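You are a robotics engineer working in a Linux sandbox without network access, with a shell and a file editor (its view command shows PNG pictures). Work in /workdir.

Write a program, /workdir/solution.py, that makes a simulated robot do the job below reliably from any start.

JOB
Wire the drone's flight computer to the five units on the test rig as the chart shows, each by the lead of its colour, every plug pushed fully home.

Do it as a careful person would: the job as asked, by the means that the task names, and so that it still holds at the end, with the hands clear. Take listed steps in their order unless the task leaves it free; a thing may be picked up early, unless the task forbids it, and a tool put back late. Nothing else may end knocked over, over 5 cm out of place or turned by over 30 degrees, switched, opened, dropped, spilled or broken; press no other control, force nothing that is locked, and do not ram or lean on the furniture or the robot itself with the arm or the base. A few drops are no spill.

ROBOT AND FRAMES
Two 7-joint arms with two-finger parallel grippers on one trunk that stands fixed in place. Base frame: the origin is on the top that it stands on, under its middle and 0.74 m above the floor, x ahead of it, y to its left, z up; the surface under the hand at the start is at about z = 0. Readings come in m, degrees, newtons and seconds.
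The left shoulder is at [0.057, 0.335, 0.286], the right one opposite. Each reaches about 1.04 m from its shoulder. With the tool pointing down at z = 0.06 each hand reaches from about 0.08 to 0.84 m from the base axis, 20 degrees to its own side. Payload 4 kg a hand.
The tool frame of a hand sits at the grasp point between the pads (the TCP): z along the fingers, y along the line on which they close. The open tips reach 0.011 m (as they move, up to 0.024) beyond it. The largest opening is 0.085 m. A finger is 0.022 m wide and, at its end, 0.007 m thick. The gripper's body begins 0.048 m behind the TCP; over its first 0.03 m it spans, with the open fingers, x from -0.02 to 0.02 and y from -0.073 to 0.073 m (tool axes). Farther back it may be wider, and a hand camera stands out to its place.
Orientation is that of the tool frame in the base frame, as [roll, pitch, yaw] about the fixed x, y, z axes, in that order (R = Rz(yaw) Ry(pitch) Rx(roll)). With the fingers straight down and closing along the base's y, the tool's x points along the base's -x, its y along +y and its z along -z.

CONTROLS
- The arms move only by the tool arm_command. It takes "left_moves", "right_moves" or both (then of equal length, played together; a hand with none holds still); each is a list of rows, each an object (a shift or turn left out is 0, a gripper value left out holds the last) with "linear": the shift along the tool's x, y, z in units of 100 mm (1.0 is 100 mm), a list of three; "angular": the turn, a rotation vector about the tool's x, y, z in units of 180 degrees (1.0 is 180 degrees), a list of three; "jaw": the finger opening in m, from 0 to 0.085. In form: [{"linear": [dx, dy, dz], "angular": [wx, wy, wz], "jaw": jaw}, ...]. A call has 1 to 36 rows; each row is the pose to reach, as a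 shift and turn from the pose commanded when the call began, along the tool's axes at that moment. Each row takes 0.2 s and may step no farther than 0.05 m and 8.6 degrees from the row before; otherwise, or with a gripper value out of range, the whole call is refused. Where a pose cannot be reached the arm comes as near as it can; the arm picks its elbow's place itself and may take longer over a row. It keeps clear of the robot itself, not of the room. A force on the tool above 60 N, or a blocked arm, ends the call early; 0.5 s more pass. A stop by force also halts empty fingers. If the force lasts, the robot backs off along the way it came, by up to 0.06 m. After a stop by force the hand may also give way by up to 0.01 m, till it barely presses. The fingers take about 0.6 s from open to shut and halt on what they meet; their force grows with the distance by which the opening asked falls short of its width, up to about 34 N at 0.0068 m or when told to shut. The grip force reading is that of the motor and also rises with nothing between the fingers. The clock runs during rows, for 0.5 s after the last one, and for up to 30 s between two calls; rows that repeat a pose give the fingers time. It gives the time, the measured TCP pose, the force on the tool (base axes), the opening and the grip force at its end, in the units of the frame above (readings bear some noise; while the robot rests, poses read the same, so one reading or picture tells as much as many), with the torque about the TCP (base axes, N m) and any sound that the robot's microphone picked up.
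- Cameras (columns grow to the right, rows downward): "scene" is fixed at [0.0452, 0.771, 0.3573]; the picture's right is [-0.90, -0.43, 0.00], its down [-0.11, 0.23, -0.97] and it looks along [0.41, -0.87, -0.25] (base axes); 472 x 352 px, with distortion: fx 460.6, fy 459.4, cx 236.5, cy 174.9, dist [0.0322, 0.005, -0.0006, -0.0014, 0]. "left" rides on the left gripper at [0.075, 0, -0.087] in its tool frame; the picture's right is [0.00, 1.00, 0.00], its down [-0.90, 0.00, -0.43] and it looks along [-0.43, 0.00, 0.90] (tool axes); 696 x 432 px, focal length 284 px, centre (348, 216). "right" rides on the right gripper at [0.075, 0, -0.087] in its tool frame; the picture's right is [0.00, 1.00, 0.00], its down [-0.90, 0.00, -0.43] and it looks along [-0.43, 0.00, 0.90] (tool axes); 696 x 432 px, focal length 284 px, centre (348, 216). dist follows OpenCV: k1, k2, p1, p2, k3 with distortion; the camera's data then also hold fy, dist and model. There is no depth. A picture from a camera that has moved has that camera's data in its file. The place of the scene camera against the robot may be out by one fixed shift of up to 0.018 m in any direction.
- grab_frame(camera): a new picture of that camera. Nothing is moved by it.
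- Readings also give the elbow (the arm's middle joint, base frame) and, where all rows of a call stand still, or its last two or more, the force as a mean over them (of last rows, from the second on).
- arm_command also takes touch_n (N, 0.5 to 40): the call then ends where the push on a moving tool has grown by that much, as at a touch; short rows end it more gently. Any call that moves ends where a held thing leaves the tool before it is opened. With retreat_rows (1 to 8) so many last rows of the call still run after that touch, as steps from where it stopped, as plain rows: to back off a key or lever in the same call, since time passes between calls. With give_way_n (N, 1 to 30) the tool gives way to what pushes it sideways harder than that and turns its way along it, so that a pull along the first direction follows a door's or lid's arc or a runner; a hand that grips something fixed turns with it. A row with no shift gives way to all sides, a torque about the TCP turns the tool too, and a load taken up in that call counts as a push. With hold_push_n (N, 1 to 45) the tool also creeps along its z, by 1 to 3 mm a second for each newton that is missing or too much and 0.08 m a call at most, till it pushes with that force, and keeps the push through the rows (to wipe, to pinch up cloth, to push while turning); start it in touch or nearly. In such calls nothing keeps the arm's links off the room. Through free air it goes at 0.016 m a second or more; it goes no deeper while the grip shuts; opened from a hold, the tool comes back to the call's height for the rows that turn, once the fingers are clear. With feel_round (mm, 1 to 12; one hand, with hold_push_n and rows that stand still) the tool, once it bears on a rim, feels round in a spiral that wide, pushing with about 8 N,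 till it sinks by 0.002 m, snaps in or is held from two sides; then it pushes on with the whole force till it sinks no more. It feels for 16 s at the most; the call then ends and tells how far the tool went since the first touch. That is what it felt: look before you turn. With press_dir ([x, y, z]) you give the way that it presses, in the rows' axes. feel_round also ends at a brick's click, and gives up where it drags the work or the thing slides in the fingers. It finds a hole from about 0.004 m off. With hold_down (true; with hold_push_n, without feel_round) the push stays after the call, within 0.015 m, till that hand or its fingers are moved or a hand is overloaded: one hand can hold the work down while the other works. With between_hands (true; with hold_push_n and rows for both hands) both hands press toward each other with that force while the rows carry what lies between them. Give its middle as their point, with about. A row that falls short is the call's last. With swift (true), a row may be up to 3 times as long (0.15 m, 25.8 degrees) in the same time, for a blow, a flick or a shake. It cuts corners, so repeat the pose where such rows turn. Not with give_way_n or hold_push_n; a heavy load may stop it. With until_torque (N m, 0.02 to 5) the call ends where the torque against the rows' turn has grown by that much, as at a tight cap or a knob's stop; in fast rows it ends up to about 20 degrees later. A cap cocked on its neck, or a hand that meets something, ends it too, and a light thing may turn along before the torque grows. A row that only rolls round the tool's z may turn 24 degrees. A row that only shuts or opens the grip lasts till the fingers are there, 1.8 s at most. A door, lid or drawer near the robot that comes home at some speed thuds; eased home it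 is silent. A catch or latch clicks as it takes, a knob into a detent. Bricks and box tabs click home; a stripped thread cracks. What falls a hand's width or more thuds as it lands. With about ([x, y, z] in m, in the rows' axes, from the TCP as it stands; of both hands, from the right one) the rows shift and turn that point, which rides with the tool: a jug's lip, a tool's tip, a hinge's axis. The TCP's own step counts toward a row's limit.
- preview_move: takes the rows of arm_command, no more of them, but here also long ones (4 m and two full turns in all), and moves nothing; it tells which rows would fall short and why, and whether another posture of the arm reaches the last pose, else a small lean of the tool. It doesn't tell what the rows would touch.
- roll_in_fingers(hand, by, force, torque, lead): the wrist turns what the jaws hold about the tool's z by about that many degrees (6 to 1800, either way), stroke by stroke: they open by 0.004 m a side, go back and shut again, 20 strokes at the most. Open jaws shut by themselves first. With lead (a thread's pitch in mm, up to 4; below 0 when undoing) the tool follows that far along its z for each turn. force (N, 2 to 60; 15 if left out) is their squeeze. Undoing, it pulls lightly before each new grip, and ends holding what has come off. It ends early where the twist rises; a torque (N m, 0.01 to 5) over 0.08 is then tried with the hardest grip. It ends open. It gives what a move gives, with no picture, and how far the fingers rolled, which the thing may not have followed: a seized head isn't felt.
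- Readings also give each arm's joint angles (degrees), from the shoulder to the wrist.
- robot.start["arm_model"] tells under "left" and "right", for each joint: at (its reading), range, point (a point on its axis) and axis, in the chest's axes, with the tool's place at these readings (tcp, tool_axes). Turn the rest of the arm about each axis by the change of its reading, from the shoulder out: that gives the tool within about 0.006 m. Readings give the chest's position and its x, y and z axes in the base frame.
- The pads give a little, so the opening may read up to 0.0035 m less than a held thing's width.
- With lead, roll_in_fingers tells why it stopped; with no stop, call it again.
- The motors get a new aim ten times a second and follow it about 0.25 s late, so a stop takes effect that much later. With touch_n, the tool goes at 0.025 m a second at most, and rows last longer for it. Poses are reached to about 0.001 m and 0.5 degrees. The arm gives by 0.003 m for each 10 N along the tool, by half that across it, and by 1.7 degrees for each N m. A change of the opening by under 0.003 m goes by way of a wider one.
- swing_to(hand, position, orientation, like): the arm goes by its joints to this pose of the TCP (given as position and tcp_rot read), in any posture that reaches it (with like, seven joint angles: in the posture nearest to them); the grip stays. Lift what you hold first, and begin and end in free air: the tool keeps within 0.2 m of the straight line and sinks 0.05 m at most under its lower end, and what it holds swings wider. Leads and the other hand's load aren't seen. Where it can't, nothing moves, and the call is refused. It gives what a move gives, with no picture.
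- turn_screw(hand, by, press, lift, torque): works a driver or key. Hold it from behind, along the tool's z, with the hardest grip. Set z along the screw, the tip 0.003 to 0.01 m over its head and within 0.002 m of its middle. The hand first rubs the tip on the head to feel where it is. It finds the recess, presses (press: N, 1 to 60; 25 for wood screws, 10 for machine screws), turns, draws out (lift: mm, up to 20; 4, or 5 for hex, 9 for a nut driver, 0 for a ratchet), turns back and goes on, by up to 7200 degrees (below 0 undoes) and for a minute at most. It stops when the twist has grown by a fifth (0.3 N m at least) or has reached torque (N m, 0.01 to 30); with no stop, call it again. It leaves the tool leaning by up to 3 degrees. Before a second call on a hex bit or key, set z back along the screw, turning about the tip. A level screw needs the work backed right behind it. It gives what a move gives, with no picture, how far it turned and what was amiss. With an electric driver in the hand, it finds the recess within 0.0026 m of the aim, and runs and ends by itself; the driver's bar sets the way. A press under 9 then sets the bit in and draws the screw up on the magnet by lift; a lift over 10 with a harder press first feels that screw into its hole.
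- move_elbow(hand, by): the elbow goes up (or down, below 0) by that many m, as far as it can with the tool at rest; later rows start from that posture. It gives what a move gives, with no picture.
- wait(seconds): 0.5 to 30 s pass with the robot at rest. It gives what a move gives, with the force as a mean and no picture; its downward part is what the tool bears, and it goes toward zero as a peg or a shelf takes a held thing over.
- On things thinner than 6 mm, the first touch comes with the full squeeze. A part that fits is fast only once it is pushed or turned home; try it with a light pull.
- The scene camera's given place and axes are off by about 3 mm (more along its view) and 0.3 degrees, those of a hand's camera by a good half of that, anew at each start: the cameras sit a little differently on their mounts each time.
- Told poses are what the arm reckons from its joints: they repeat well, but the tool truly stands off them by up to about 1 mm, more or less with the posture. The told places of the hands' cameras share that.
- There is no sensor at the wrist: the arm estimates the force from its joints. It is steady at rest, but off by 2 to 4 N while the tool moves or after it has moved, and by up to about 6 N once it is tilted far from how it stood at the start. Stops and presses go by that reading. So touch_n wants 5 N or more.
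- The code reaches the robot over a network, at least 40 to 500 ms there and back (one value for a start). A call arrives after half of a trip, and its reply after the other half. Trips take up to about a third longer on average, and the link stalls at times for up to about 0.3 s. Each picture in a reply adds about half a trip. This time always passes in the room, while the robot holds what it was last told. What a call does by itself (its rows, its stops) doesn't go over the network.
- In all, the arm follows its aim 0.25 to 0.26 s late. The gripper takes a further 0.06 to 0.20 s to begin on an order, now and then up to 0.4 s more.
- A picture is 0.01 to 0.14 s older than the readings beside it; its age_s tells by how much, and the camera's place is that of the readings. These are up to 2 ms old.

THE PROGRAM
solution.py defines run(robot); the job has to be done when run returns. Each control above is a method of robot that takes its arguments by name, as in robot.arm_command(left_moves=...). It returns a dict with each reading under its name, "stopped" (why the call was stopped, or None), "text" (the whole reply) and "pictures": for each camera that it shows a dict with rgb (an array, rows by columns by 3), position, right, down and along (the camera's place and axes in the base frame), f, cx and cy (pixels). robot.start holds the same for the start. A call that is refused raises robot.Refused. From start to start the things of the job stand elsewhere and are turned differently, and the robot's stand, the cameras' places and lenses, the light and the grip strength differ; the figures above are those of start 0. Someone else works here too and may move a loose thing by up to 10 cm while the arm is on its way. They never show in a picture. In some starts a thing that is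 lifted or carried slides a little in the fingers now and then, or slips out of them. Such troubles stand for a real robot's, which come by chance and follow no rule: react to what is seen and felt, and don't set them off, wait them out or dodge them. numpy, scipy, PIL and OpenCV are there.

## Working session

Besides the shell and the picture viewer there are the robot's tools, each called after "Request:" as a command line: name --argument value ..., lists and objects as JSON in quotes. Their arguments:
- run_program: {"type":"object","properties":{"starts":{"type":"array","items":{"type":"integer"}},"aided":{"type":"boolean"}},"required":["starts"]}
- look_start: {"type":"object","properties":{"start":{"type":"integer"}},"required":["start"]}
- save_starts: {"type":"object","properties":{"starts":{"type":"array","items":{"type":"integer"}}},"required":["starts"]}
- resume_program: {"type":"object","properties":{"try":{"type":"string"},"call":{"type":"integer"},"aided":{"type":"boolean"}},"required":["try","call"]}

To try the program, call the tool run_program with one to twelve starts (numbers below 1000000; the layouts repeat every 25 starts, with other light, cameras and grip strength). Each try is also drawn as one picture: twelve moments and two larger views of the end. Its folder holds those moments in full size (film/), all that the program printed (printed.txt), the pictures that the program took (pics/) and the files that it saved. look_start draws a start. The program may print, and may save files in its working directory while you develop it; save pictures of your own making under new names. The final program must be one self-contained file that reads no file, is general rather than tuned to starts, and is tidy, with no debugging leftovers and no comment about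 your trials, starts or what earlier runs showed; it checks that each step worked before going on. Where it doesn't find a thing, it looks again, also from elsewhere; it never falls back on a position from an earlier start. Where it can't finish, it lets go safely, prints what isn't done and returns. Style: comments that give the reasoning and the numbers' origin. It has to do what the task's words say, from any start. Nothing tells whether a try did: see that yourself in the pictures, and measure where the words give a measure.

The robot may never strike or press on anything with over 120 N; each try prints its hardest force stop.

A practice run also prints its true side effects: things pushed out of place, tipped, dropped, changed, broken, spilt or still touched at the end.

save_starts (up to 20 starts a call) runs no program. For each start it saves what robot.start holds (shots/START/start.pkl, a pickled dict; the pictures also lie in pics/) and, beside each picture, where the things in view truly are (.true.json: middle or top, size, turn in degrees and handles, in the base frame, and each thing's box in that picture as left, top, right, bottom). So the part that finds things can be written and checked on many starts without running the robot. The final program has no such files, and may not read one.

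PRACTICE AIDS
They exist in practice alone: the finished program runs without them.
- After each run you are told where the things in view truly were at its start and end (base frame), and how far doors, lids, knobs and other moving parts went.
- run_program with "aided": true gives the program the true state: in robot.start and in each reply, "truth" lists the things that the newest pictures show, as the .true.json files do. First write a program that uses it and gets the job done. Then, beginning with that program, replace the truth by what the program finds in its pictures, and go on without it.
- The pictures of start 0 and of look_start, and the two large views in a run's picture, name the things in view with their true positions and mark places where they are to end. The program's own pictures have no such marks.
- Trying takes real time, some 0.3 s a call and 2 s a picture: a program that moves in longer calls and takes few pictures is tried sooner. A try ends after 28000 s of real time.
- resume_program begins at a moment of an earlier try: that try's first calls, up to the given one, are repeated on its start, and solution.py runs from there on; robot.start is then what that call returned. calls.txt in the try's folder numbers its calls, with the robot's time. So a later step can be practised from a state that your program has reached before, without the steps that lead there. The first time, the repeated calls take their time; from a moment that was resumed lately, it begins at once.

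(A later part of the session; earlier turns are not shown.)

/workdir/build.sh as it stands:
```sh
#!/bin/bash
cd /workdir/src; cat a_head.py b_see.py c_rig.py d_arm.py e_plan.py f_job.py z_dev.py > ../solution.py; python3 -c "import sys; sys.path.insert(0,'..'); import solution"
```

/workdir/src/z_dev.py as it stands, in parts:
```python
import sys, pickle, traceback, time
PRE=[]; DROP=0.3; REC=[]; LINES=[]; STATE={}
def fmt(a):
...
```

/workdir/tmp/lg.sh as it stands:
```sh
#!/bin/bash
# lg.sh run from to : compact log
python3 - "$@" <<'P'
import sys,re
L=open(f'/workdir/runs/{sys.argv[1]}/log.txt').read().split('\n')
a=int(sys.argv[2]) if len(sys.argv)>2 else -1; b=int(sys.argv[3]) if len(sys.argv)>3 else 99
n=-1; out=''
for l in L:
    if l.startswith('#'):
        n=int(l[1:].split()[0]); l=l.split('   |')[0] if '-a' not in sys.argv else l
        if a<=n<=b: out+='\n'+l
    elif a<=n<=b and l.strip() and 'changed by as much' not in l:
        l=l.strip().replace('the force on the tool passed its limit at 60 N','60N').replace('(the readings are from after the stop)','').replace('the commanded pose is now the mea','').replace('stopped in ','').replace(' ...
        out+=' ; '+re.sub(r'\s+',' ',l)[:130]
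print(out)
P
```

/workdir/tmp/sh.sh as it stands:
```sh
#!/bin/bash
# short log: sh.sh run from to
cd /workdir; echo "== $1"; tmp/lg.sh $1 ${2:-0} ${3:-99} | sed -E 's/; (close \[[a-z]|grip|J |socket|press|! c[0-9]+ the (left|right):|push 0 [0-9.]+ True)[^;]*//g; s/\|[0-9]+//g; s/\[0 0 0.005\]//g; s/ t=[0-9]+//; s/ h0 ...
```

Request:
run_program --starts '[304,307,308,315,316,317,318,319,321,322,323,324]' --aided false

```text
start 304: the program ran to its end; ended at 572 s after 319 calls; force stops 0; side effects: none; picture: runs/025_start304/film.png
truly, at the start (base frame, m): blue lead middle [0.292, 0.114, 0.003]; blue plug middle [0.404, 0.15, 0.005], turned -86.0 degrees; blue plug middle [0.408, 0.094, 0.005], turned -86.0 degrees; white lead middle [0.297, -0.236, 0.003]; white plug middle [0.412, -0.211, 0.005], turned -91.0 degrees; white plug middle [0.41, -0.267, 0.005], turned -91.0 degrees; green lead middle [0.217, 0.268, 0.002]; green plug middle [0.333, 0.286, 0.005], turned -95.0 degrees; green plug middle [0.327, 0.23, 0.005], turned -95.0 degrees; yellow lead middle [0.248, -0.032, 0.003]; yellow plug middle [0.367, -0.02, 0.007], turned -98.0 degrees; yellow plug middle [0.359, -0.075, 0.007], turned -98.0 degrees; red lead middle [0.23, -0.211, 0.004]; red plug middle [0.342, -0.176, 0.006], turned -87.0 degrees; red plug middle [0.346, -0.232, 0.006], turned -87.0 degrees; wiring chart middle [0.655, -0.081, 0.133], turned -91.0 degrees
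truly, at the end (base frame, m): blue lead middle [0.335, 0.119, 0.02]; blue plug middle [0.434, 0.23, 0.037], turned -90.0 degrees; blue plug middle [0.434, 0.008, 0.037], turned -90.0 degrees; white lead middle [0.324, 0.038, 0.019]; white plug middle [0.434, 0.1, 0.036], turned -90.0 degrees; white plug middle [0.434, -0.026, 0.036], turned -90.0 degrees; green lead middle [0.328, -0.143, 0.019]; green plug middle [0.434, -0.06, 0.036], turned -90.0 degrees; green plug middle [0.434, -0.225, 0.036], turned -90.0 degrees; yellow lead middle [0.337, -0.207, 0.019]; yellow plug middle [0.437, -0.094, 0.037], turned -90.0 degrees; yellow plug middle [0.437, -0.32, 0.036], turned -90.0 degrees; red lead middle [0.353, -0.271, 0.02]; red plug middle [0.434, -0.128, 0.036], turned -90.0 degrees; red plug middle [0.434, -0.415, 0.037], turned -90.0 degrees; stapler arm middle [0.641, 0.53, 0.041], turned to -0.0 degrees (shut 0.0, open 9.0)
truly, parts that move: stapler arm turns from 0 (shut) to 9 (open) degrees: -0 at the start, -0 to -0 on the way, -0 at the end

start 307: the program ran to its end; ended at 622 s after 365 calls; force stops 0; side effects: none; picture: runs/025_start307/film.png
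truly, at the start (base frame, m): blue lead middle [0.264, 0.119, 0.003]; blue plug middle [0.381, 0.12, 0.005], turned -103.0 degrees; blue plug middle [0.369, 0.065, 0.005], turned -103.0 degrees; white lead middle [0.247, -0.291, 0.003]; white plug middle [0.356, -0.245, 0.005], turned -81.0 degrees; white plug middle [0.364, -0.301, 0.005], turned -81.0 degrees; green lead middle [0.321, 0.273, 0.002]; green plug middle [0.393, 0.364, 0.005], turned -53.0 degrees; green plug middle [0.427, 0.32, 0.005], turned -53.0 degrees; yellow lead middle [0.274, -0.127, 0.003]; yellow plug middle [0.357, -0.043, 0.007], turned -63.0 degrees; yellow plug middle [0.39, -0.089, 0.007], turned -57.0 degrees; red lead middle [0.194, -0.187, 0.004]; red plug middle [0.294, -0.132, 0.006], turned -76.0 degrees; red plug middle [0.31, -0.169, 0.006], turned -65.0 degrees; wiring chart middle [0.655, -0.057, 0.133], turned -90.0 degrees
truly, at the end (base frame, m): blue lead middle [0.335, 0.17, 0.02]; blue plug middle [0.434, 0.28, 0.037], turned -90.0 degrees; blue plug middle [0.434, 0.058, 0.036], turned -91.0 degrees; white lead middle [0.323, 0.087, 0.019]; white plug middle [0.434, 0.15, 0.037], turned -90.0 degrees; white plug middle [0.434, 0.024, 0.036], turned -90.0 degrees; green lead middle [0.328, -0.093, 0.019]; green plug middle [0.434, -0.01, 0.036], turned -89.0 degrees; green plug middle [0.434, -0.175, 0.036], turned -90.0 degrees; yellow lead middle [0.336, -0.157, 0.019]; yellow plug middle [0.437, -0.044, 0.036], turned -90.0 degrees; yellow plug middle [0.437, -0.27, 0.036], turned -90.0 degrees; red lead middle [0.353, -0.221, 0.02]; red plug middle [0.434, -0.078, 0.036], turned -90.0 degrees; red plug middle [0.434, -0.365, 0.037], turned -90.0 degrees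; stapler arm middle [0.641, 0.58, 0.041], turned to -0.0 degrees (shut 0.0, open 9.0)
truly, parts that move: stapler arm turns from 0 (shut) to 9 (open) degrees: -0 at the start, -0 to -0 on the way, -0 at the end

start 308: the program ran to its end; ended at 572 s after 355 calls; force stops 0; side effects: none; picture: runs/025_start308/film.png
truly, at the start (base frame, m): blue lead middle [0.286, 0.053, 0.003]; blue plug middle [0.378, 0.126, 0.005], turned -65.0 degrees; blue plug middle [0.402, 0.075, 0.005], turned -65.0 degrees; white lead middle [0.143, -0.239, 0.003]; white plug middle [0.26, -0.228, 0.005], turned -99.0 degrees; white plug middle [0.251, -0.284, 0.005], turned -99.0 degrees; green lead middle [0.224, 0.274, 0.002]; green plug middle [0.34, 0.265, 0.005], turned -109.0 degrees; green plug middle [0.322, 0.212, 0.005], turned -109.0 degrees; yellow lead middle [0.265, -0.112, 0.003]; yellow plug middle [0.343, -0.022, 0.007], turned -54.0 degrees; yellow plug middle [0.376, -0.067, 0.007], turned -54.0 degrees; red lead middle [0.235, -0.221, 0.004]; red plug middle [0.329, -0.153, 0.006], turned -67.0 degrees; red plug middle [0.351, -0.205, 0.006], turned -67.0 degrees; wiring chart middle [0.657, 0.04, 0.133], turned -88.0 degrees
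truly, at the end (base frame, m): blue lead middle [0.335, 0.17, 0.02]; blue plug middle [0.434, 0.28, 0.037], turned -90.0 degrees; blue plug middle [0.434, 0.058, 0.036], turned -91.0 degrees; white lead middle [0.324, 0.088, 0.018]; white plug middle [0.434, 0.15, 0.036], turned -90.0 degrees; white plug middle [0.434, 0.024, 0.035], turned -90.0 degrees; green lead middle [0.328, -0.092, 0.02]; green plug middle [0.434, -0.01, 0.036], turned -90.0 degrees; green plug middle [0.434, -0.175, 0.037], turned -90.0 degrees; yellow lead middle [0.336, -0.158, 0.019]; yellow plug middle [0.437, -0.045, 0.036], turned -89.0 degrees; yellow plug middle [0.437, -0.27, 0.036], turned -90.0 degrees; red lead middle [0.353, -0.226, 0.017]; red plug middle [0.434, -0.078, 0.036], turned -90.0 degrees; red plug middle [0.434, -0.365, 0.036], turned -90.0 degrees; stapler arm middle [0.641, 0.58, 0.041], turned to -0.0 degrees (shut 0.0, open 9.0)
truly, parts that move: stapler arm turns from 0 (shut) to 9 (open) degrees: -0 at the start, -0 to -0 on the way, -0 at the end

start 315: the program ran to its end; ended at 479 s after 304 calls; force stops 0; side effects: none; picture: runs/025_start315/film.png
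truly, at the start (base frame, m): blue lead middle [0.248, 0.146, 0.003]; blue plug middle [0.362, 0.175, 0.005], turned -89.0 degrees; blue plug middle [0.362, 0.119, 0.005], turned -89.0 degrees; white lead middle [0.207, -0.31, 0.003]; white plug middle [0.322, -0.284, 0.005], turned -91.0 degrees; white plug middle [0.32, -0.34, 0.005], turned -91.0 degrees; green lead middle [0.206, 0.368, 0.002]; green plug middle [0.318, 0.334, 0.005], turned -121.0 degrees; green plug middle [0.289, 0.286, 0.005], turned -121.0 degrees; yellow lead middle [0.233, -0.006, 0.003]; yellow plug middle [0.322, 0.078, 0.007], turned -59.0 degrees; yellow plug middle [0.347, 0.027, 0.007], turned -60.0 degrees; red lead middle [0.163, -0.117, 0.003]; red plug middle [0.279, -0.1, 0.006], turned -91.0 degrees; red plug middle [0.275, -0.141, 0.006], turned -94.0 degrees; wiring chart middle [0.609, -0.03, 0.133], turned -90.0 degrees
truly, at the end (base frame, m): blue lead middle [0.285, 0.169, 0.02]; blue plug middle [0.384, 0.28, 0.037], turned -90.0 degrees; blue plug middle [0.384, 0.058, 0.036], turned -91.0 degrees; white lead middle [0.274, 0.087, 0.019]; white plug middle [0.384, 0.15, 0.036], turned -90.0 degrees; white plug middle [0.384, 0.024, 0.036], turned -90.0 degrees; green lead middle [0.278, -0.092, 0.02]; green plug middle [0.384, -0.01, 0.037], turned -90.0 degrees; green plug middle [0.384, -0.175, 0.036], turned -90.0 degrees; yellow lead middle [0.286, -0.157, 0.019]; yellow plug middle [0.387, -0.044, 0.036], turned -90.0 degrees; yellow plug middle [0.387, -0.27, 0.036], turned -90.0 degrees; red lead middle [0.303, -0.221, 0.02]; red plug middle [0.384, -0.078, 0.037], turned -90.0 degrees; red plug middle [0.384, -0.365, 0.036], turned -90.0 degrees; stapler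 arm middle [0.591, 0.58, 0.041], turned to -0.0 degrees (shut 0.0, open 9.0)
truly, parts that move: stapler arm turns from 0 (shut) to 9 (open) degrees: -0 at the start, -0 to -0 on the way, -0 at the end

start 316: the program ran to its end; ended at 727 s after 391 calls; force stops 0; side effects: none; picture: runs/025_start316/film.png
truly, at the start (base frame, m): blue lead middle [0.173, 0.062, 0.003]; blue plug middle [0.283, 0.02, 0.005], turned -125.0 degrees; blue plug middle [0.251, -0.026, 0.005], turned -125.0 degrees; white lead middle [0.237, -0.274, 0.003]; white plug middle [0.354, -0.289, 0.005], turned -111.0 degrees; white plug middle [0.334, -0.341, 0.005], turned -111.0 degrees; green lead middle [0.184, 0.194, 0.002]; green plug middle [0.289, 0.244, 0.005], turned -79.0 degrees; green plug middle [0.3, 0.189, 0.005], turned -79.0 degrees; yellow lead middle [0.198, -0.181, 0.004]; yellow plug middle [0.309, -0.144, 0.007], turned -84.0 degrees; yellow plug middle [0.316, -0.2, 0.007], turned -84.0 degrees; red lead middle [0.125, -0.124, 0.003]; red plug middle [0.24, -0.103, 0.006], turned -93.0 degrees; red plug middle [0.237, -0.159, 0.006], turned -93.0 degrees; wiring chart middle [0.602, -0.101, 0.133], turned -89.0 degrees
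truly, at the end (base frame, m): blue lead middle [0.285, 0.069, 0.02]; blue plug middle [0.384, 0.18, 0.037], turned -90.0 degrees; blue plug middle [0.384, -0.042, 0.036], turned -90.0 degrees; white lead middle [0.274, -0.013, 0.02]; white plug middle [0.384, 0.05, 0.037], turned -90.0 degrees; white plug middle [0.384, -0.077, 0.036], turned -89.0 degrees; green lead middle [0.278, -0.193, 0.019]; green plug middle [0.384, -0.11, 0.036], turned -90.0 degrees; green plug middle [0.384, -0.275, 0.036], turned -90.0 degrees; yellow lead middle [0.285, -0.255, 0.018]; yellow plug middle [0.387, -0.144, 0.036], turned -90.0 degrees; yellow plug middle [0.387, -0.37, 0.036], turned -90.0 degrees; red lead middle [0.31, -0.322, 0.027]; red plug middle [0.384, -0.465, 0.037], turned -91.0 degrees; red plug middle [0.384, -0.178, 0.036], turned -90.0 degrees; stapler arm middle [0.591, 0.48, 0.041], turned to -0.0 degrees (shut 0.0, open 9.0)
truly, parts that move: stapler arm turns from 0 (shut) to 9 (open) degrees: -0 at the start, -0 to -0 on the way, -0 at the end

start 317: the program ran to its end; ended at 570 s after 313 calls; force stops 0; side effects: none; picture: runs/025_start317/film.png
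truly, at the start (base frame, m): blue lead middle [0.191, 0.095, 0.003]; blue plug middle [0.308, 0.076, 0.005], turned -113.0 degrees; blue plug middle [0.286, 0.024, 0.005], turned -113.0 degrees; white lead middle [0.222, -0.347, 0.003]; white plug middle [0.319, -0.281, 0.005], turned -69.0 degrees; white plug middle [0.339, -0.333, 0.005], turned -69.0 degrees; green lead middle [0.263, 0.213, 0.002]; green plug middle [0.345, 0.296, 0.005], turned -59.0 degrees; green plug middle [0.374, 0.248, 0.005], turned -59.0 degrees; yellow lead middle [0.234, -0.043, 0.003]; yellow plug middle [0.352, -0.022, 0.007], turned -93.0 degrees; yellow plug middle [0.349, -0.078, 0.007], turned -93.0 degrees; red lead middle [0.253, -0.208, 0.003]; red plug middle [0.356, -0.15, 0.006], turned -75.0 degrees; red plug middle [0.371, -0.204, 0.006], turned -75.0 degrees; wiring chart middle [0.6, -0.087, 0.133], turned -90.0 degrees
truly, at the end (base frame, m): blue lead middle [0.285, 0.12, 0.02]; blue plug middle [0.384, 0.23, 0.037], turned -90.0 degrees; blue plug middle [0.384, 0.008, 0.036], turned -90.0 degrees; white lead middle [0.274, 0.038, 0.019]; white plug middle [0.384, 0.1, 0.036], turned -90.0 degrees; white plug middle [0.384, -0.026, 0.036], turned -90.0 degrees; green lead middle [0.278, -0.144, 0.019]; green plug middle [0.384, -0.06, 0.036], turned -89.0 degrees; green plug middle [0.384, -0.225, 0.036], turned -90.0 degrees; yellow lead middle [0.286, -0.208, 0.019]; yellow plug middle [0.387, -0.094, 0.036], turned -90.0 degrees; yellow plug middle [0.387, -0.32, 0.036], turned -90.0 degrees; red lead middle [0.303, -0.271, 0.02]; red plug middle [0.384, -0.128, 0.037], turned -90.0 degrees; red plug middle [0.384, -0.415, 0.037], turned -90.0 degrees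; stapler arm middle [0.591, 0.53, 0.041], turned to -0.0 degrees (shut 0.0, open 9.0)
truly, parts that move: stapler arm turns from 0 (shut) to 9 (open) degrees: -0 at the start, -0 to -0 on the way, -0 at the end

start 318: the program ran to its end; ended at 627 s after 373 calls; force stops 1, the hardest at 60 N; side effects: none; picture: runs/025_start318/film.png
truly, at the start (base frame, m): blue lead middle [0.222, 0.168, 0.003]; blue plug middle [0.34, 0.158, 0.005], turned -109.0 degrees; blue plug middle [0.322, 0.105, 0.005], turned -109.0 degrees; white lead middle [0.235, -0.271, 0.003]; white plug middle [0.341, -0.219, 0.005], turned -78.0 degrees; white plug middle [0.352, -0.274, 0.005], turned -78.0 degrees; green lead middle [0.221, 0.275, 0.002]; green plug middle [0.336, 0.297, 0.005], turned -93.0 degrees; green plug middle [0.332, 0.241, 0.005], turned -93.0 degrees; yellow lead middle [0.302, -0.006, 0.003]; yellow plug middle [0.421, -0.005, 0.007], turned -103.0 degrees; yellow plug middle [0.409, -0.059, 0.007], turned -103.0 degrees; red lead middle [0.172, -0.01, 0.004]; red plug middle [0.29, -0.018, 0.007], turned -107.0 degrees; red plug middle [0.272, -0.071, 0.006], turned -108.0 degrees; wiring chart middle [0.667, -0.046, 0.133], turned -90.0 degrees
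truly, at the end (base frame, m): blue lead middle [0.334, 0.17, 0.019]; blue plug middle [0.434, 0.28, 0.036], turned -89.0 degrees; blue plug middle [0.434, 0.058, 0.036], turned -91.0 degrees; white lead middle [0.324, 0.088, 0.02]; white plug middle [0.434, 0.15, 0.036], turned -90.0 degrees; white plug middle [0.434, 0.024, 0.036], turned -90.0 degrees; green lead middle [0.328, -0.093, 0.021]; green plug middle [0.434, -0.01, 0.037], turned -89.0 degrees; green plug middle [0.434, -0.175, 0.037], turned -90.0 degrees; yellow lead middle [0.337, -0.156, 0.019]; yellow plug middle [0.437, -0.043, 0.036], turned -92.0 degrees; yellow plug middle [0.437, -0.27, 0.036], turned -90.0 degrees; red lead middle [0.353, -0.221, 0.02]; red plug middle [0.434, -0.078, 0.037], turned -90.0 degrees; red plug middle [0.434, -0.365, 0.037], turned -90.0 degrees; stapler arm middle [0.641, 0.58, 0.041], turned to -0.0 degrees (shut 0.0, open 9.0)
truly, parts that move: stapler arm turns from 0 (shut) to 9 (open) degrees: -0 at the start, -0 to -0 on the way, -0 at the end

start 319: the program ran to its end; ended at 537 s after 333 calls; force stops 0; side effects: none; picture: runs/025_start319/film.png
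truly, at the start (base frame, m): blue lead middle [0.276, 0.082, 0.003]; blue plug middle [0.386, 0.123, 0.005], turned -84.0 degrees; blue plug middle [0.393, 0.067, 0.005], turned -84.0 degrees; white lead middle [0.152, -0.235, 0.003]; white plug middle [0.269, -0.217, 0.005], turned -95.0 degrees; white plug middle [0.264, -0.273, 0.005], turned -95.0 degrees; green lead middle [0.312, 0.246, 0.002]; green plug middle [0.418, 0.295, 0.005], turned -79.0 degrees; green plug middle [0.429, 0.241, 0.005], turned -79.0 degrees; yellow lead middle [0.237, -0.057, 0.003]; yellow plug middle [0.356, -0.046, 0.007], turned -98.0 degrees; yellow plug middle [0.348, -0.102, 0.007], turned -98.0 degrees; red lead middle [0.306, -0.148, 0.003]; red plug middle [0.417, -0.103, 0.006], turned -93.0 degrees; red plug middle [0.414, -0.159, 0.006], turned -93.0 degrees; wiring chart middle [0.651, -0.092, 0.133], turned -91.0 degrees
truly, at the end (base frame, m): blue lead middle [0.335, 0.169, 0.02]; blue plug middle [0.434, 0.28, 0.037], turned -90.0 degrees; blue plug middle [0.434, 0.058, 0.036], turned -90.0 degrees; white lead middle [0.324, 0.088, 0.019]; white plug middle [0.434, 0.15, 0.036], turned -90.0 degrees; white plug middle [0.434, 0.024, 0.036], turned -90.0 degrees; green lead middle [0.328, -0.093, 0.02]; green plug middle [0.434, -0.01, 0.036], turned -90.0 degrees; green plug middle [0.434, -0.175, 0.037], turned -90.0 degrees; yellow lead middle [0.336, -0.158, 0.019]; yellow plug middle [0.437, -0.045, 0.036], turned -89.0 degrees; yellow plug middle [0.437, -0.27, 0.036], turned -90.0 degrees; red lead middle [0.354, -0.228, 0.021]; red plug middle [0.434, -0.078, 0.037], turned -90.0 degrees; red plug middle [0.434, -0.365, 0.037], turned -90.0 degrees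; stapler arm middle [0.641, 0.58, 0.041], turned to -0.0 degrees (shut 0.0, open 9.0)
truly, parts that move: stapler arm turns from 0 (shut) to 9 (open) degrees: -0 at the start, -0 to -0 on the way, -0 at the end

start 321: the program ran to its end; ended at 584 s after 370 calls; force stops 0; side effects: none; picture: runs/025_start321/film.png
truly, at the start (base frame, m): blue lead middle [0.227, 0.201, 0.003]; blue plug middle [0.338, 0.239, 0.005], turned -85.0 degrees; blue plug middle [0.344, 0.183, 0.005], turned -85.0 degrees; white lead middle [0.284, -0.161, 0.004]; white plug middle [0.403, -0.191, 0.005], turned -117.0 degrees; white plug middle [0.367, -0.239, 0.005], turned -114.0 degrees; green lead middle [0.236, 0.305, 0.002]; green plug middle [0.344, 0.349, 0.005], turned -82.0 degrees; green plug middle [0.352, 0.293, 0.005], turned -82.0 degrees; yellow lead middle [0.23, 0.116, 0.003]; yellow plug middle [0.349, 0.104, 0.007], turned -109.0 degrees; yellow plug middle [0.331, 0.051, 0.007], turned -109.0 degrees; red lead middle [0.266, -0.132, 0.003]; red plug middle [0.374, -0.083, 0.006], turned -80.0 degrees; red plug middle [0.384, -0.138, 0.006], turned -80.0 degrees; wiring chart middle [0.651, 0.012, 0.133], turned -90.0 degrees
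truly, at the end (base frame, m): blue lead middle [0.335, 0.22, 0.019]; blue plug middle [0.434, 0.33, 0.037], turned -90.0 degrees; blue plug middle [0.434, 0.108, 0.035], turned -90.0 degrees; white lead middle [0.323, 0.138, 0.017]; white plug middle [0.434, 0.2, 0.035], turned -90.0 degrees; white plug middle [0.434, 0.074, 0.035], turned -90.0 degrees; green lead middle [0.328, -0.043, 0.019]; green plug middle [0.434, 0.039, 0.036], turned -89.0 degrees; green plug middle [0.434, -0.125, 0.036], turned -90.0 degrees; yellow lead middle [0.336, -0.107, 0.019]; yellow plug middle [0.437, 0.006, 0.036], turned -90.0 degrees; yellow plug middle [0.437, -0.22, 0.036], turned -90.0 degrees; red lead middle [0.353, -0.171, 0.02]; red plug middle [0.434, -0.028, 0.036], turned -90.0 degrees; red plug middle [0.434, -0.315, 0.037], turned -90.0 degrees; stapler arm middle [0.641, 0.63, 0.041], turned to -0.0 degrees (shut 0.0, open 9.0)
truly, parts that move: stapler arm turns from 0 (shut) to 9 (open) degrees: -0 at the start, -0 to -0 on the way, -0 at the end

start 322: the program ran to its end; ended at 459 s after 305 calls; force stops 0; side effects: none; picture: runs/025_start322/film.png
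truly, at the start (base frame, m): blue lead middle [0.302, 0.293, 0.003]; blue plug middle [0.418, 0.27, 0.005], turned -115.0 degrees; blue plug middle [0.394, 0.219, 0.005], turned -115.0 degrees; white lead middle [0.292, -0.116, 0.003]; white plug middle [0.408, -0.145, 0.005], turned -120.0 degrees; white plug middle [0.379, -0.193, 0.005], turned -120.0 degrees; green lead middle [0.235, 0.388, 0.002]; green plug middle [0.351, 0.376, 0.005], turned -110.0 degrees; green plug middle [0.332, 0.323, 0.005], turned -110.0 degrees; yellow lead middle [0.271, 0.131, 0.003]; yellow plug middle [0.39, 0.134, 0.007], turned -102.0 degrees; yellow plug middle [0.379, 0.079, 0.007], turned -102.0 degrees; red lead middle [0.172, -0.027, 0.003]; red plug middle [0.289, -0.011, 0.006], turned -96.0 degrees; red plug middle [0.283, -0.067, 0.006], turned -96.0 degrees; wiring chart middle [0.655, 0.031, 0.133], turned -88.0 degrees
truly, at the end (base frame, m): blue lead middle [0.334, 0.22, 0.019]; blue plug middle [0.434, 0.33, 0.036], turned -90.0 degrees; blue plug middle [0.434, 0.109, 0.036], turned -91.0 degrees; white lead middle [0.323, 0.135, 0.019]; white plug middle [0.434, 0.2, 0.037], turned -90.0 degrees; white plug middle [0.434, 0.074, 0.035], turned -90.0 degrees; green lead middle [0.328, -0.043, 0.019]; green plug middle [0.434, 0.04, 0.036], turned -88.0 degrees; green plug middle [0.434, -0.125, 0.036], turned -90.0 degrees; yellow lead middle [0.336, -0.107, 0.019]; yellow plug middle [0.437, 0.006, 0.036], turned -89.0 degrees; yellow plug middle [0.437, -0.22, 0.036], turned -90.0 degrees; red lead middle [0.353, -0.171, 0.019]; red plug middle [0.434, -0.028, 0.036], turned -90.0 degrees; red plug middle [0.434, -0.315, 0.036], turned -90.0 degrees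; stapler arm middle [0.641, 0.63, 0.041], turned to -0.0 degrees (shut 0.0, open 9.0)
truly, parts that move: stapler arm turns from 0 (shut) to 9 (open) degrees: -0 at the start, -0 to -0 on the way, -0 at the end

start 323: the program ran to its end; ended at 679 s after 391 calls; force stops 0; side effects: none; picture: runs/025_start323/film.png
truly, at the start (base frame, m): blue lead middle [0.212, 0.102, 0.003]; blue plug middle [0.327, 0.104, 0.005], turned -100.0 degrees; blue plug middle [0.322, 0.062, 0.005], turned -99.0 degrees; white lead middle [0.293, -0.248, 0.003]; white plug middle [0.406, -0.282, 0.005], turned -121.0 degrees; white plug middle [0.377, -0.33, 0.005], turned -121.0 degrees; green lead middle [0.187, 0.203, 0.002]; green plug middle [0.271, 0.284, 0.005], turned -59.0 degrees; green plug middle [0.299, 0.236, 0.005], turned -59.0 degrees; yellow lead middle [0.291, -0.013, 0.004]; yellow plug middle [0.402, 0.027, 0.007], turned -84.0 degrees; yellow plug middle [0.411, -0.025, 0.007], turned -85.0 degrees; red lead middle [0.27, -0.06, 0.004]; red plug middle [0.386, -0.076, 0.006], turned -113.0 degrees; red plug middle [0.367, -0.129, 0.006], turned -113.0 degrees; wiring chart middle [0.653, -0.003, 0.133], turned -91.0 degrees
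truly, at the end (base frame, m): blue lead middle [0.335, 0.17, 0.019]; blue plug middle [0.434, 0.28, 0.037], turned -90.0 degrees; blue plug middle [0.434, 0.058, 0.035], turned -91.0 degrees; white lead middle [0.324, 0.088, 0.02]; white plug middle [0.434, 0.15, 0.037], turned -90.0 degrees; white plug middle [0.434, 0.024, 0.036], turned -90.0 degrees; green lead middle [0.328, -0.093, 0.02]; green plug middle [0.434, -0.01, 0.036], turned -90.0 degrees; green plug middle [0.433, -0.175, 0.037], turned -90.0 degrees; yellow lead middle [0.337, -0.157, 0.019]; yellow plug middle [0.437, -0.044, 0.036], turned -90.0 degrees; yellow plug middle [0.437, -0.27, 0.036], turned -90.0 degrees; red lead middle [0.353, -0.221, 0.02]; red plug middle [0.434, -0.078, 0.037], turned -90.0 degrees; red plug middle [0.434, -0.365, 0.037], turned -90.0 degrees; stapler arm middle [0.641, 0.58, 0.041], turned to -0.0 degrees (shut 0.0, open 9.0)
truly, parts that move: stapler arm turns from 0 (shut) to 9 (open) degrees: -0 at the start, -0 to -0 on the way, -0 at the end

start 324: the program ran to its end; ended at 733 s after 404 calls; force stops 0; side effects: none; picture: runs/025_start324/film.png
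truly, at the start (base frame, m): blue lead middle [0.309, 0.059, 0.003]; blue plug middle [0.427, 0.052, 0.005], turned -107.0 degrees; blue plug middle [0.411, -0.002, 0.005], turned -107.0 degrees; white lead middle [0.263, -0.373, 0.003]; white plug middle [0.375, -0.337, 0.005], turned -86.0 degrees; white plug middle [0.379, -0.393, 0.005], turned -86.0 degrees; green lead middle [0.259, 0.267, 0.002]; green plug middle [0.369, 0.228, 0.005], turned -124.0 degrees; green plug middle [0.338, 0.181, 0.005], turned -124.0 degrees; yellow lead middle [0.265, -0.141, 0.004]; yellow plug middle [0.385, -0.115, 0.007], turned -91.0 degrees; yellow plug middle [0.377, -0.168, 0.007], turned -89.0 degrees; red lead middle [0.276, -0.213, 0.004]; red plug middle [0.39, -0.23, 0.006], turned -111.0 degrees; red plug middle [0.374, -0.283, 0.006], turned -112.0 degrees; wiring chart middle [0.649, -0.118, 0.133], turned -90.0 degrees
truly, at the end (base frame, m): blue lead middle [0.335, 0.069, 0.019]; blue plug middle [0.434, 0.18, 0.036], turned -90.0 degrees; blue plug middle [0.434, -0.042, 0.036], turned -90.0 degrees; white lead middle [0.324, -0.012, 0.02]; white plug middle [0.434, 0.05, 0.037], turned -90.0 degrees; white plug middle [0.434, -0.076, 0.036], turned -89.0 degrees; green lead middle [0.328, -0.194, 0.019]; green plug middle [0.434, -0.111, 0.036], turned -89.0 degrees; green plug middle [0.434, -0.275, 0.036], turned -90.0 degrees; yellow lead middle [0.336, -0.258, 0.019]; yellow plug middle [0.437, -0.144, 0.036], turned -89.0 degrees; yellow plug middle [0.437, -0.37, 0.036], turned -90.0 degrees; red lead middle [0.353, -0.322, 0.019]; red plug middle [0.434, -0.178, 0.036], turned -90.0 degrees; red plug middle [0.434, -0.465, 0.036], turned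 -90.0 degrees; stapler arm middle [0.641, 0.48, 0.041], turned to -0.0 degrees (shut 0.0, open 9.0)
truly, parts that move: stapler arm turns from 0 (shut) to 9 (open) degrees: -0 at the start, -0 to -0 on the way, -0 at the end
```

```bash
cd /workdir/runs/025_start318; ls; cat printed.txt; head -5 calls.txt; grep -n -i -E "stop|force" calls.txt | head; for d in ../025_*; do echo $d $(cat $d/printed.txt | wc -l); done
```

```text
calls.txt
film
film.png
pics
printed.txt
solution.py
1 3.8 s swing_to
2 5.1 s arm_command
3 5.3 s grab_frame
4 8.4 s arm_command
5 8.6 s grab_frame
../025_start304 0
../025_start307 0
../025_start308 0
../025_start315 0
../025_start316 0
../025_start317 0
../025_start318 0
../025_start319 0
../025_start321 0
../025_start322 0
../025_start323 0
../025_start324 0
```

View /workdir/runs/025_start318/film.png

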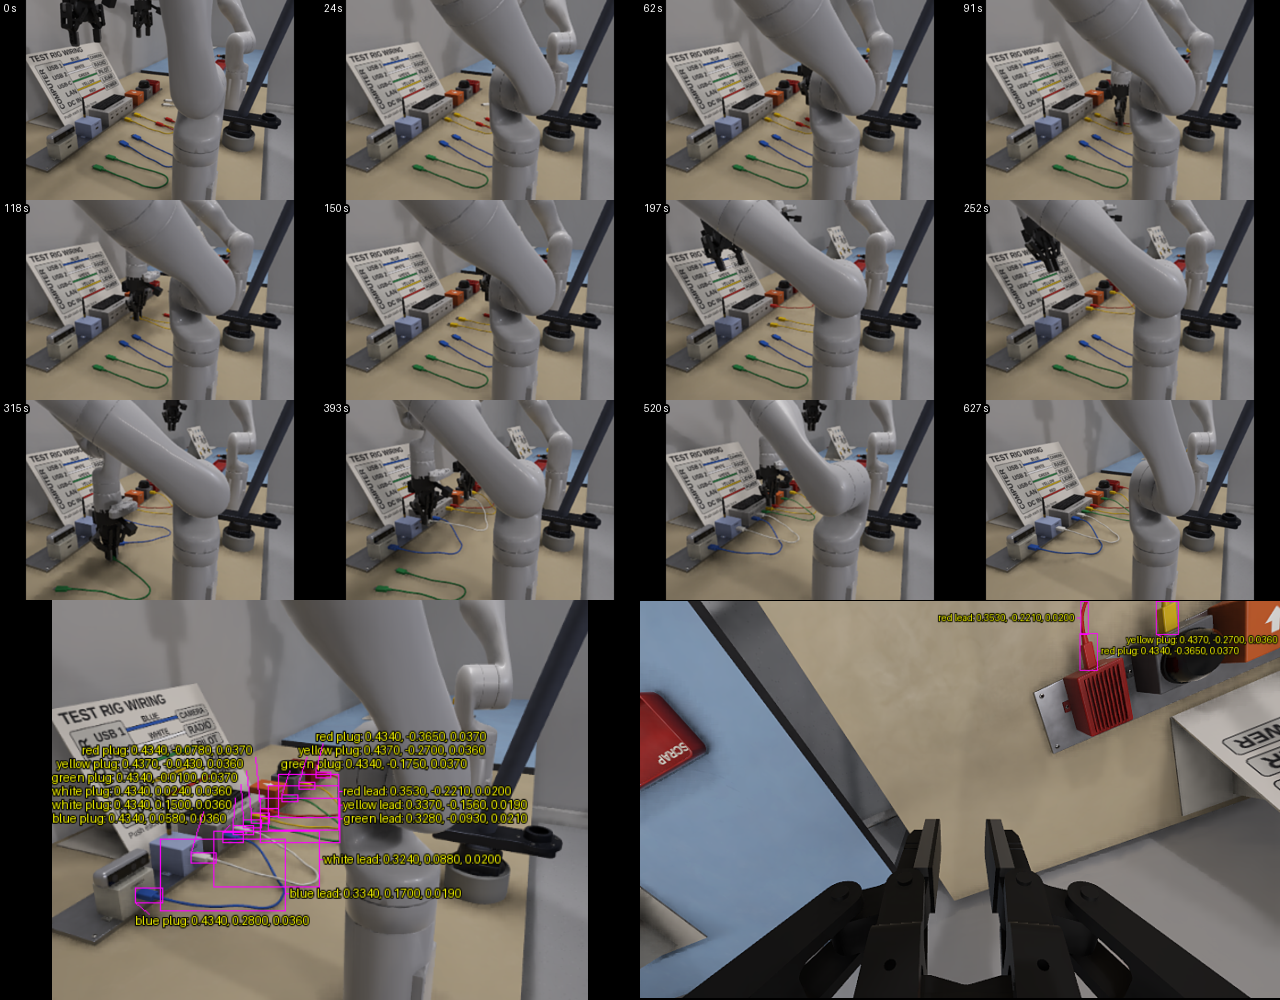

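```bash
cd /workdir; sed -i 's/DROP=0.3;/DROP=1e-9;/' src/z_dev.py; ./build.sh; grep -n "DROP=" solution.py; awk '{d=$2-p; p=$2; printf "%s:%s:%.1f ", $1, substr($4,1,1), d} END{print ""}' runs/025_start318/calls.txt | fold -w 200; ls runs/025_start318/pics | head -5; ls runs/025_start318/pics | wc -l
```

```text
1365:PRE=[]; DROP=1e-9; REC=[]; LINES=[]; STATE={}
1:s:3.8 2:a:1.3 3:g:0.2 4:a:3.1 5:g:0.2 6:g:0.4 7:a:1.8 8:g:0.2 9:g:0.3 10:a:5.2 11:g:0.2 12:a:1.3 13:a:1.7 14:a:1.1 15:a:2.9 16:a:0.9 17:a:1.0 18:a:1.6 19:a:3.3 20:g:0.2 21:g:0.4 22:a:1.8 23:g:0.2 24
:g:0.4 25:a:5.4 26:g:0.2 27:a:1.3 28:a:1.7 29:a:1.1 30:a:2.9 31:a:0.9 32:a:1.1 33:a:1.0 34:a:3.3 35:g:0.2 36:g:0.4 37:a:1.7 38:g:0.2 39:g:0.3 40:a:6.6 41:g:0.2 42:a:1.4 43:a:1.7 44:a:1.1 45:a:2.5 46:a
:0.8 47:a:1.1 48:a:1.3 49:a:3.7 50:g:0.2 51:g:0.4 52:a:2.4 53:g:0.2 54:g:0.4 55:a:6.1 56:g:0.3 57:a:1.3 58:a:1.7 59:a:2.1 60:a:2.5 61:a:1.0 62:a:1.1 63:a:1.1 64:a:4.1 65:g:0.1 66:g:0.4 67:a:2.5 68:g:0
.2 69:g:0.4 70:a:5.8 71:g:0.2 72:a:1.6 73:a:1.8 74:a:1.8 75:a:2.5 76:a:1.0 77:a:1.0 78:a:1.1 79:a:4.1 80:g:0.2 81:g:0.3 82:a:5.0 83:g:0.2 84:a:1.6 85:a:1.7 86:a:1.1 87:a:2.1 88:a:0.9 89:a:1.2 90:a:1.6
 91:a:4.1 92:g:0.2 93:g:0.4 94:a:4.8 95:g:0.2 96:a:1.4 97:a:1.7 98:a:1.1 99:a:2.3 100:a:1.1 101:g:0.3 102:a:1.0 103:a:1.3 104:a:3.9 105:a:1.1 106:a:1.0 107:a:3.7 108:g:0.2 109:g:0.3 110:a:5.0 111:g:0.
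2 112:a:1.3 113:a:1.7 114:a:1.1 115:a:3.5 116:a:1.1 117:g:0.2 118:a:1.0 119:a:1.3 120:a:3.8 121:a:1.2 122:a:1.1 123:a:3.2 124:g:0.2 125:g:0.3 126:a:3.9 127:g:0.2 128:a:1.4 129:a:1.7 130:a:1.1 131:a:3.
1 132:a:3.8 133:g:0.2 134:a:1.9 135:g:0.2 136:a:1.3 137:a:1.7 138:a:1.3 139:a:3.7 140:a:1.1 141:g:0.1 142:a:1.1 143:a:1.3 144:a:4.3 145:a:1.1 146:a:1.1 147:a:3.4 148:a:1.7 149:a:1.1 150:g:0.2 151:a:1.
1 152:a:1.3 153:a:4.2 154:a:1.3 155:a:1.1 156:a:3.5 157:g:0.2 158:g:0.4 159:a:4.1 160:g:0.2 161:a:1.5 162:a:1.7 163:a:1.1 164:a:2.8 165:a:1.3 166:g:0.2 167:a:1.0 168:a:1.3 169:a:7.9 170:a:1.3 171:a:1.
8 172:a:3.5 173:g:0.1 174:g:0.4 175:a:4.3 176:g:0.2 177:a:1.6 178:a:1.6 179:a:1.3 180:a:2.7 181:a:0.9 182:a:1.2 183:a:1.7 184:a:3.4 185:g:0.2 186:g:0.3 187:a:2.5 188:g:0.2 189:g:0.4 190:a:4.3 191:g:0.
2 192:a:1.4 193:a:1.7 194:a:2.1 195:a:2.5 196:a:0.9 197:a:1.2 198:a:1.1 199:a:3.3 200:g:0.2 201:g:0.3 202:a:3.4 203:g:0.2 204:a:1.3 205:a:1.7 206:a:1.1 207:a:2.9 208:a:1.1 209:g:0.2 210:a:1.0 211:a:1.
3 212:a:4.1 213:a:1.3 214:a:1.1 215:a:3.4 216:g:0.3 217:g:0.3 218:a:4.3 219:g:0.2 220:a:1.5 221:a:1.7 222:a:1.1 223:a:3.1 224:a:0.9 225:a:1.3 226:a:1.3 227:a:4.1 228:g:0.2 229:g:0.3 230:a:3.5 231:g:0.
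2 232:a:1.3 233:a:1.7 234:a:1.3 235:a:2.3 236:a:4.7 237:g:0.2 238:a:1.3 239:a:1.7 240:a:1.0 241:a:5.4 242:a:1.1 243:g:0.2 244:a:0.9 245:a:1.3 246:a:9.2 247:a:1.9 248:a:1.4 249:a:1.3 250:a:3.8 251:a:1.
3 252:a:1.1 253:a:3.1 254:a:2.0 255:a:1.1 256:g:0.2 257:a:1.0 258:a:1.5 259:a:3.7 260:a:1.3 261:a:1.1 262:a:3.7 263:g:0.2 264:g:0.4 265:a:4.7 266:g:0.1 267:a:1.4 268:a:1.7 269:a:1.3 270:a:2.5 271:a:0.
9 272:a:1.2 273:a:1.3 274:a:3.9 275:g:0.2 276:g:0.4 277:a:3.7 278:g:0.2 279:a:1.3 280:a:1.7 281:a:1.0 282:a:2.3 283:a:4.7 284:g:0.2 285:a:1.3 286:a:1.8 287:a:1.1 288:a:5.2 289:a:1.3 290:g:0.2 291:a:1.
0 292:a:1.3 293:a:3.6 294:a:1.1 295:a:1.1 296:a:3.3 297:a:1.8 298:a:1.1 299:g:0.2 300:a:1.0 301:a:1.3 302:a:8.9 303:a:1.3 304:a:1.1 305:a:3.5 306:g:0.2 307:g:0.3 308:a:3.5 309:a:2.3 310:a:1.7 311:a:1.
3 312:a:2.9 313:a:1.1 314:a:1.1 315:a:1.1 316:a:1.5 317:a:1.3 318:a:2.7 319:a:1.6 320:a:1.1 321:a:1.3 322:a:1.6 323:a:1.3 324:a:3.1 325:a:1.3 326:a:1.1 327:a:1.5 328:a:1.5 329:a:1.3 330:a:3.0 331:a:1.
3 332:a:1.1 333:a:1.6 334:a:1.5 335:a:1.1 336:a:2.7 337:a:1.2 338:a:1.1 339:a:2.4 340:a:3.3 341:a:1.7 342:a:1.3 343:a:2.7 344:a:1.3 345:a:1.2 346:a:1.5 347:a:1.5 348:a:1.3 349:a:2.6 350:a:1.1 351:a:1.
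1 352:a:1.5 353:a:1.5 354:a:1.3 355:a:2.8 356:a:1.3 357:a:1.8 358:a:2.3 359:a:1.5 360:a:1.2 361:a:2.8 362:a:1.2 363:a:1.9 364:a:1.6 365:a:1.5 366:a:1.3 367:a:2.9 368:a:1.1 369:a:1.1 370:a:3.6 371:g:0.
2 372:g:0.4 373:a:3.7 
000_left.json
000_left.png
000_right.json
000_right.png
000_scene.json
170
```

Request:
run_program --starts '[318]' --aided true

```text
start 318: the program ran to its end; ended at 608 s after 370 calls; force stops 0; side effects: none; picture: runs/026_start318/film.png
truly, at the start (base frame, m): blue lead middle [0.222, 0.168, 0.003]; blue plug middle [0.34, 0.158, 0.005], turned -109.0 degrees; blue plug middle [0.322, 0.105, 0.005], turned -109.0 degrees; white lead middle [0.235, -0.271, 0.003]; white plug middle [0.341, -0.219, 0.005], turned -78.0 degrees; white plug middle [0.352, -0.274, 0.005], turned -78.0 degrees; green lead middle [0.221, 0.275, 0.002]; green plug middle [0.336, 0.297, 0.005], turned -93.0 degrees; green plug middle [0.332, 0.241, 0.005], turned -93.0 degrees; yellow lead middle [0.302, -0.006, 0.003]; yellow plug middle [0.421, -0.005, 0.007], turned -103.0 degrees; yellow plug middle [0.409, -0.059, 0.007], turned -103.0 degrees; red lead middle [0.172, -0.01, 0.004]; red plug middle [0.29, -0.018, 0.007], turned -107.0 degrees; red plug middle [0.272, -0.071, 0.006], turned -108.0 degrees; wiring chart middle [0.667, -0.046, 0.133], turned -90.0 degrees
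truly, at the end (base frame, m): blue lead middle [0.335, 0.17, 0.019]; blue plug middle [0.434, 0.28, 0.036], turned -90.0 degrees; blue plug middle [0.434, 0.058, 0.036], turned -90.0 degrees; white lead middle [0.324, 0.088, 0.02]; white plug middle [0.434, 0.15, 0.037], turned -90.0 degrees; white plug middle [0.434, 0.024, 0.036], turned -90.0 degrees; green lead middle [0.328, -0.093, 0.018]; green plug middle [0.434, -0.01, 0.035], turned -89.0 degrees; green plug middle [0.434, -0.175, 0.036], turned -90.0 degrees; yellow lead middle [0.336, -0.158, 0.019]; yellow plug middle [0.437, -0.045, 0.036], turned -88.0 degrees; yellow plug middle [0.437, -0.27, 0.036], turned -90.0 degrees; red lead middle [0.353, -0.221, 0.02]; red plug middle [0.434, -0.078, 0.037], turned -90.0 degrees; red plug middle [0.434, -0.365, 0.037], turned -90.0 degrees; stapler arm middle [0.641, 0.58, 0.041], turned to -0.0 degrees (shut 0.0, open 9.0)
truly, parts that move: stapler arm turns from 0 (shut) to 9 (open) degrees: -0 at the start, -0 to -0 on the way, -0 at the end
cycles 18 t 607.9
```

```bash
cd /workdir; cat > solution.py <<'E'
def run(robot):
    print('STOPPED', robot.start['stopped'])
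    print('\n'.join(l for l in robot.start['text'].split('\n') if not l.startswith(('chest','left joints','right joints')))[:1500])
E
tmp/sh.sh 026_start318
```

```text
== 026_start318
#0 c9 w(-98,-264,14) -> w(-80,-463,-20) r r/y 
#1 c24 w(-105,-212,40) -> w(-65,-400,0) r r/y 
#2 c39 r(-178,-60,-16) -> r(-170,-155,-20) r h0.11 r/y 
#3 c54 r(-159,-15,3) -> r(-155,-92,0) r h0.11 r/y ; crowded 114 
#4 c69 y(-29,2,-10) -> y(-80,34,0) r  
#5 c81 y(-43,-53,-5) -> y(-80,-22,0) r  
#6 c93 r(-158,-89,-3) -> DC IN r  
#7 c109 r(-160,-172,-68) -> POWER r  
#8 c125 y(-80,-24,-2) -> LIDAR r h0.2 + y(-76,35,7) -> LAN l h0.2  
#9 c158 b(-128,111,-19) -> USB 1 l  
#10 c174 g(-113,305,-1) -> g(-80,398,20) l  
#11 c186 g(-114,249,-18) -> g(-80,335,0) l  
#12 c198 b(-98,170,35) -> CAMERA l  
#13 c214 w(-64,-400,-7E) -> w(-50,-211,40) r  
#14 c226 w(-80,-462,-37E) -> USB 2 r h0.2 + w(-54,-209,39) -> RADIO l h0.2  ; push 0 10.3 False ; push 12 13.1 True 
#15 c261 g(-82,336,5) -> g(-50,209,0) l  
#16 c273 g(-81,398,33) -> USB-C l h0.2 + g(-49,209,-5) -> PILOT r h0.2  
#17 c304 none  
#18 c369 none 
```

Request:
resume_program --try "025_start318" --call 169

```text
start 318: the program ran to its end; ended at 275 s after 0 calls; force stops 0; side effects: rig blue lead b is still touched; picture: runs/027_start318/film.png
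truly, at the start (base frame, m): blue lead middle [0.222, 0.168, 0.003]; blue plug middle [0.34, 0.158, 0.005], turned -109.0 degrees; blue plug middle [0.322, 0.105, 0.005], turned -109.0 degrees; white lead middle [0.235, -0.271, 0.003]; white plug middle [0.341, -0.219, 0.005], turned -78.0 degrees; white plug middle [0.352, -0.274, 0.005], turned -78.0 degrees; green lead middle [0.221, 0.275, 0.002]; green plug middle [0.336, 0.297, 0.005], turned -93.0 degrees; green plug middle [0.332, 0.241, 0.005], turned -93.0 degrees; yellow lead middle [0.302, -0.006, 0.003]; yellow plug middle [0.421, -0.005, 0.007], turned -103.0 degrees; yellow plug middle [0.409, -0.059, 0.007], turned -103.0 degrees; red lead middle [0.172, -0.01, 0.004]; red plug middle [0.29, -0.018, 0.007], turned -107.0 degrees; red plug middle [0.272, -0.071, 0.006], turned -108.0 degrees; wiring chart middle [0.667, -0.046, 0.133], turned -90.0 degrees
truly, at the end (base frame, m): blue lead middle [0.297, 0.06, 0.012]; blue plug middle [0.352, 0.162, 0.005], turned -56.0 degrees; blue plug middle [0.434, 0.058, 0.037], turned -90.0 degrees; white lead middle [0.264, -0.409, 0.003]; white plug middle [0.383, -0.409, 0.005], turned -97.0 degrees; white plug middle [0.366, -0.47, 0.005], turned -113.0 degrees; green lead middle [0.221, 0.275, 0.002]; green plug middle [0.336, 0.297, 0.005], turned -93.0 degrees; green plug middle [0.332, 0.241, 0.005], turned -93.0 degrees; yellow lead middle [0.336, -0.157, 0.02]; yellow plug middle [0.437, -0.044, 0.037], turned -90.0 degrees; yellow plug middle [0.437, -0.27, 0.037], turned -90.0 degrees; red lead middle [0.352, -0.222, 0.02]; red plug middle [0.434, -0.078, 0.037], turned -89.0 degrees; red plug middle [0.434, -0.365, 0.037], turned -90.0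 degrees; wiring chart middle [0.667, -0.046, 0.133], turned -90.0 degrees
truly, parts that move: stapler arm turns from 0 (shut) to 9 (open) degrees: -0 at the start, -0 to -0 on the way, -0 at the end
STOPPED stopped in row 2 (left hand): it sank and bears again, or is held from two sides; the commanded pose is now the measured one
clock: 275.4
left_position: [0.4299, 0.0585, 0.0575]
left_tcp_rot: [-179.3, -2.9, 179.8]
left_contact_force: [0.7, -1.1, -1.3]
left_mean force: [-5.33, -1.74, -0.17]
left_torque: [-0.01, 0.16, -0.04]
left_gripper_width: 0.017
left_finger_force: 39.8
left_joint angles: [-0.6, 59.4, -63.8, 99.1, 56.8, 62.6, 97.8]
left_elbow: [0.419, 0.3429, 0.5049]
right_position: [0.4495, -0.5498, 0.33]
right_tcp_rot: [179.7, -0.2, 155.2]
right_contact_force: [1.3, -1.5, 1.0]
right_mean force: [1.04, -1.49, 0.87]
right_torque: [0.17, 0.05, 0.15]
right_gripper_width: 0.0195
right_finger_force: 0.0
right_joint angles: [-63.5, 28.1, -55.9, 77.7, 22.7, 86.0, 164.6]
right_elbow: [0.1389, -0.5069, 0.659]
the left tool went since the first touch: [0.0071, 0.0002, 0.0011]
heard: snap
stopped in row 2 (left hand): it sank and bears again, or is held from two sides; the commanded pose is now the measured one
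```

Request:
resume_program --try "025_start318" --call 302

```text
start 318: the program ran to its end; ended at 552 s after 0 calls; force stops 0; side effects: none; picture: runs/028_start318/film.png
truly, at the start (base frame, m): blue lead middle [0.222, 0.168, 0.003]; blue plug middle [0.34, 0.158, 0.005], turned -109.0 degrees; blue plug middle [0.322, 0.105, 0.005], turned -109.0 degrees; white lead middle [0.235, -0.271, 0.003]; white plug middle [0.341, -0.219, 0.005], turned -78.0 degrees; white plug middle [0.352, -0.274, 0.005], turned -78.0 degrees; green lead middle [0.221, 0.275, 0.002]; green plug middle [0.336, 0.297, 0.005], turned -93.0 degrees; green plug middle [0.332, 0.241, 0.005], turned -93.0 degrees; yellow lead middle [0.302, -0.006, 0.003]; yellow plug middle [0.421, -0.005, 0.007], turned -103.0 degrees; yellow plug middle [0.409, -0.059, 0.007], turned -103.0 degrees; red lead middle [0.172, -0.01, 0.004]; red plug middle [0.29, -0.018, 0.007], turned -107.0 degrees; red plug middle [0.272, -0.071, 0.006], turned -108.0 degrees; wiring chart middle [0.667, -0.046, 0.133], turned -90.0 degrees
truly, at the end (base frame, m): blue lead middle [0.335, 0.17, 0.019]; blue plug middle [0.434, 0.28, 0.037], turned -90.0 degrees; blue plug middle [0.434, 0.058, 0.036], turned -90.0 degrees; white lead middle [0.288, 0.091, 0.01]; white plug middle [0.434, 0.15, 0.036], turned -90.0 degrees; white plug middle [0.285, -0.074, 0.005], turned -169.0 degrees; green lead middle [0.279, 0.276, 0.005]; green plug middle [0.369, 0.39, 0.004], turned -56.0 degrees; green plug middle [0.395, 0.203, 0.006], turned -95.0 degrees; yellow lead middle [0.336, -0.156, 0.019]; yellow plug middle [0.437, -0.044, 0.037], turned -90.0 degrees; yellow plug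 middle [0.437, -0.27, 0.036], turned -91.0 degrees; red lead middle [0.352, -0.221, 0.02]; red plug middle [0.434, -0.078, 0.037], turned -89.0 degrees; red plug middle [0.434, -0.365, 0.037], turned -91.0 degrees; wiring chart middle [0.667, -0.046, 0.133], turned -90.0 degrees
STOPPED None
clock: 552.2
left_position: [0.4387, -0.0104, 0.0605]
left_tcp_rot: [179.3, 0.0, 179.3]
left_contact_force: [-7.3, -0.5, 1.9]
left_mean force: [-7.08, -0.44, 1.82]
left_torque: [-0.14, 0.18, 0.0]
left_gripper_width: 0.0
left_finger_force: 32.1
left_joint angles: [16.4, 53.2, -46.1, 90.2, 44.3, 56.8, 104.0]
left_elbow: [0.383, 0.2429, 0.5409]
right_position: [0.4292, -0.5573, 0.3346]
right_tcp_rot: [175.8, 5.3, 154.2]
right_contact_force: [1.5, 0.7, -0.6]
right_mean force: [1.32, 0.63, -0.66]
right_torque: [-0.11, 0.39, 0.04]
right_gripper_width: 0.0189
right_finger_force: 0.0
right_joint angles: [-78.6, 25.8, -66.7, 84.7, 20.8, 78.9, 166.7]
right_elbow: [0.0859, -0.5059, 0.667]
the left tool went since the first touch: [0.0, 0.0001, -0.0001]
```

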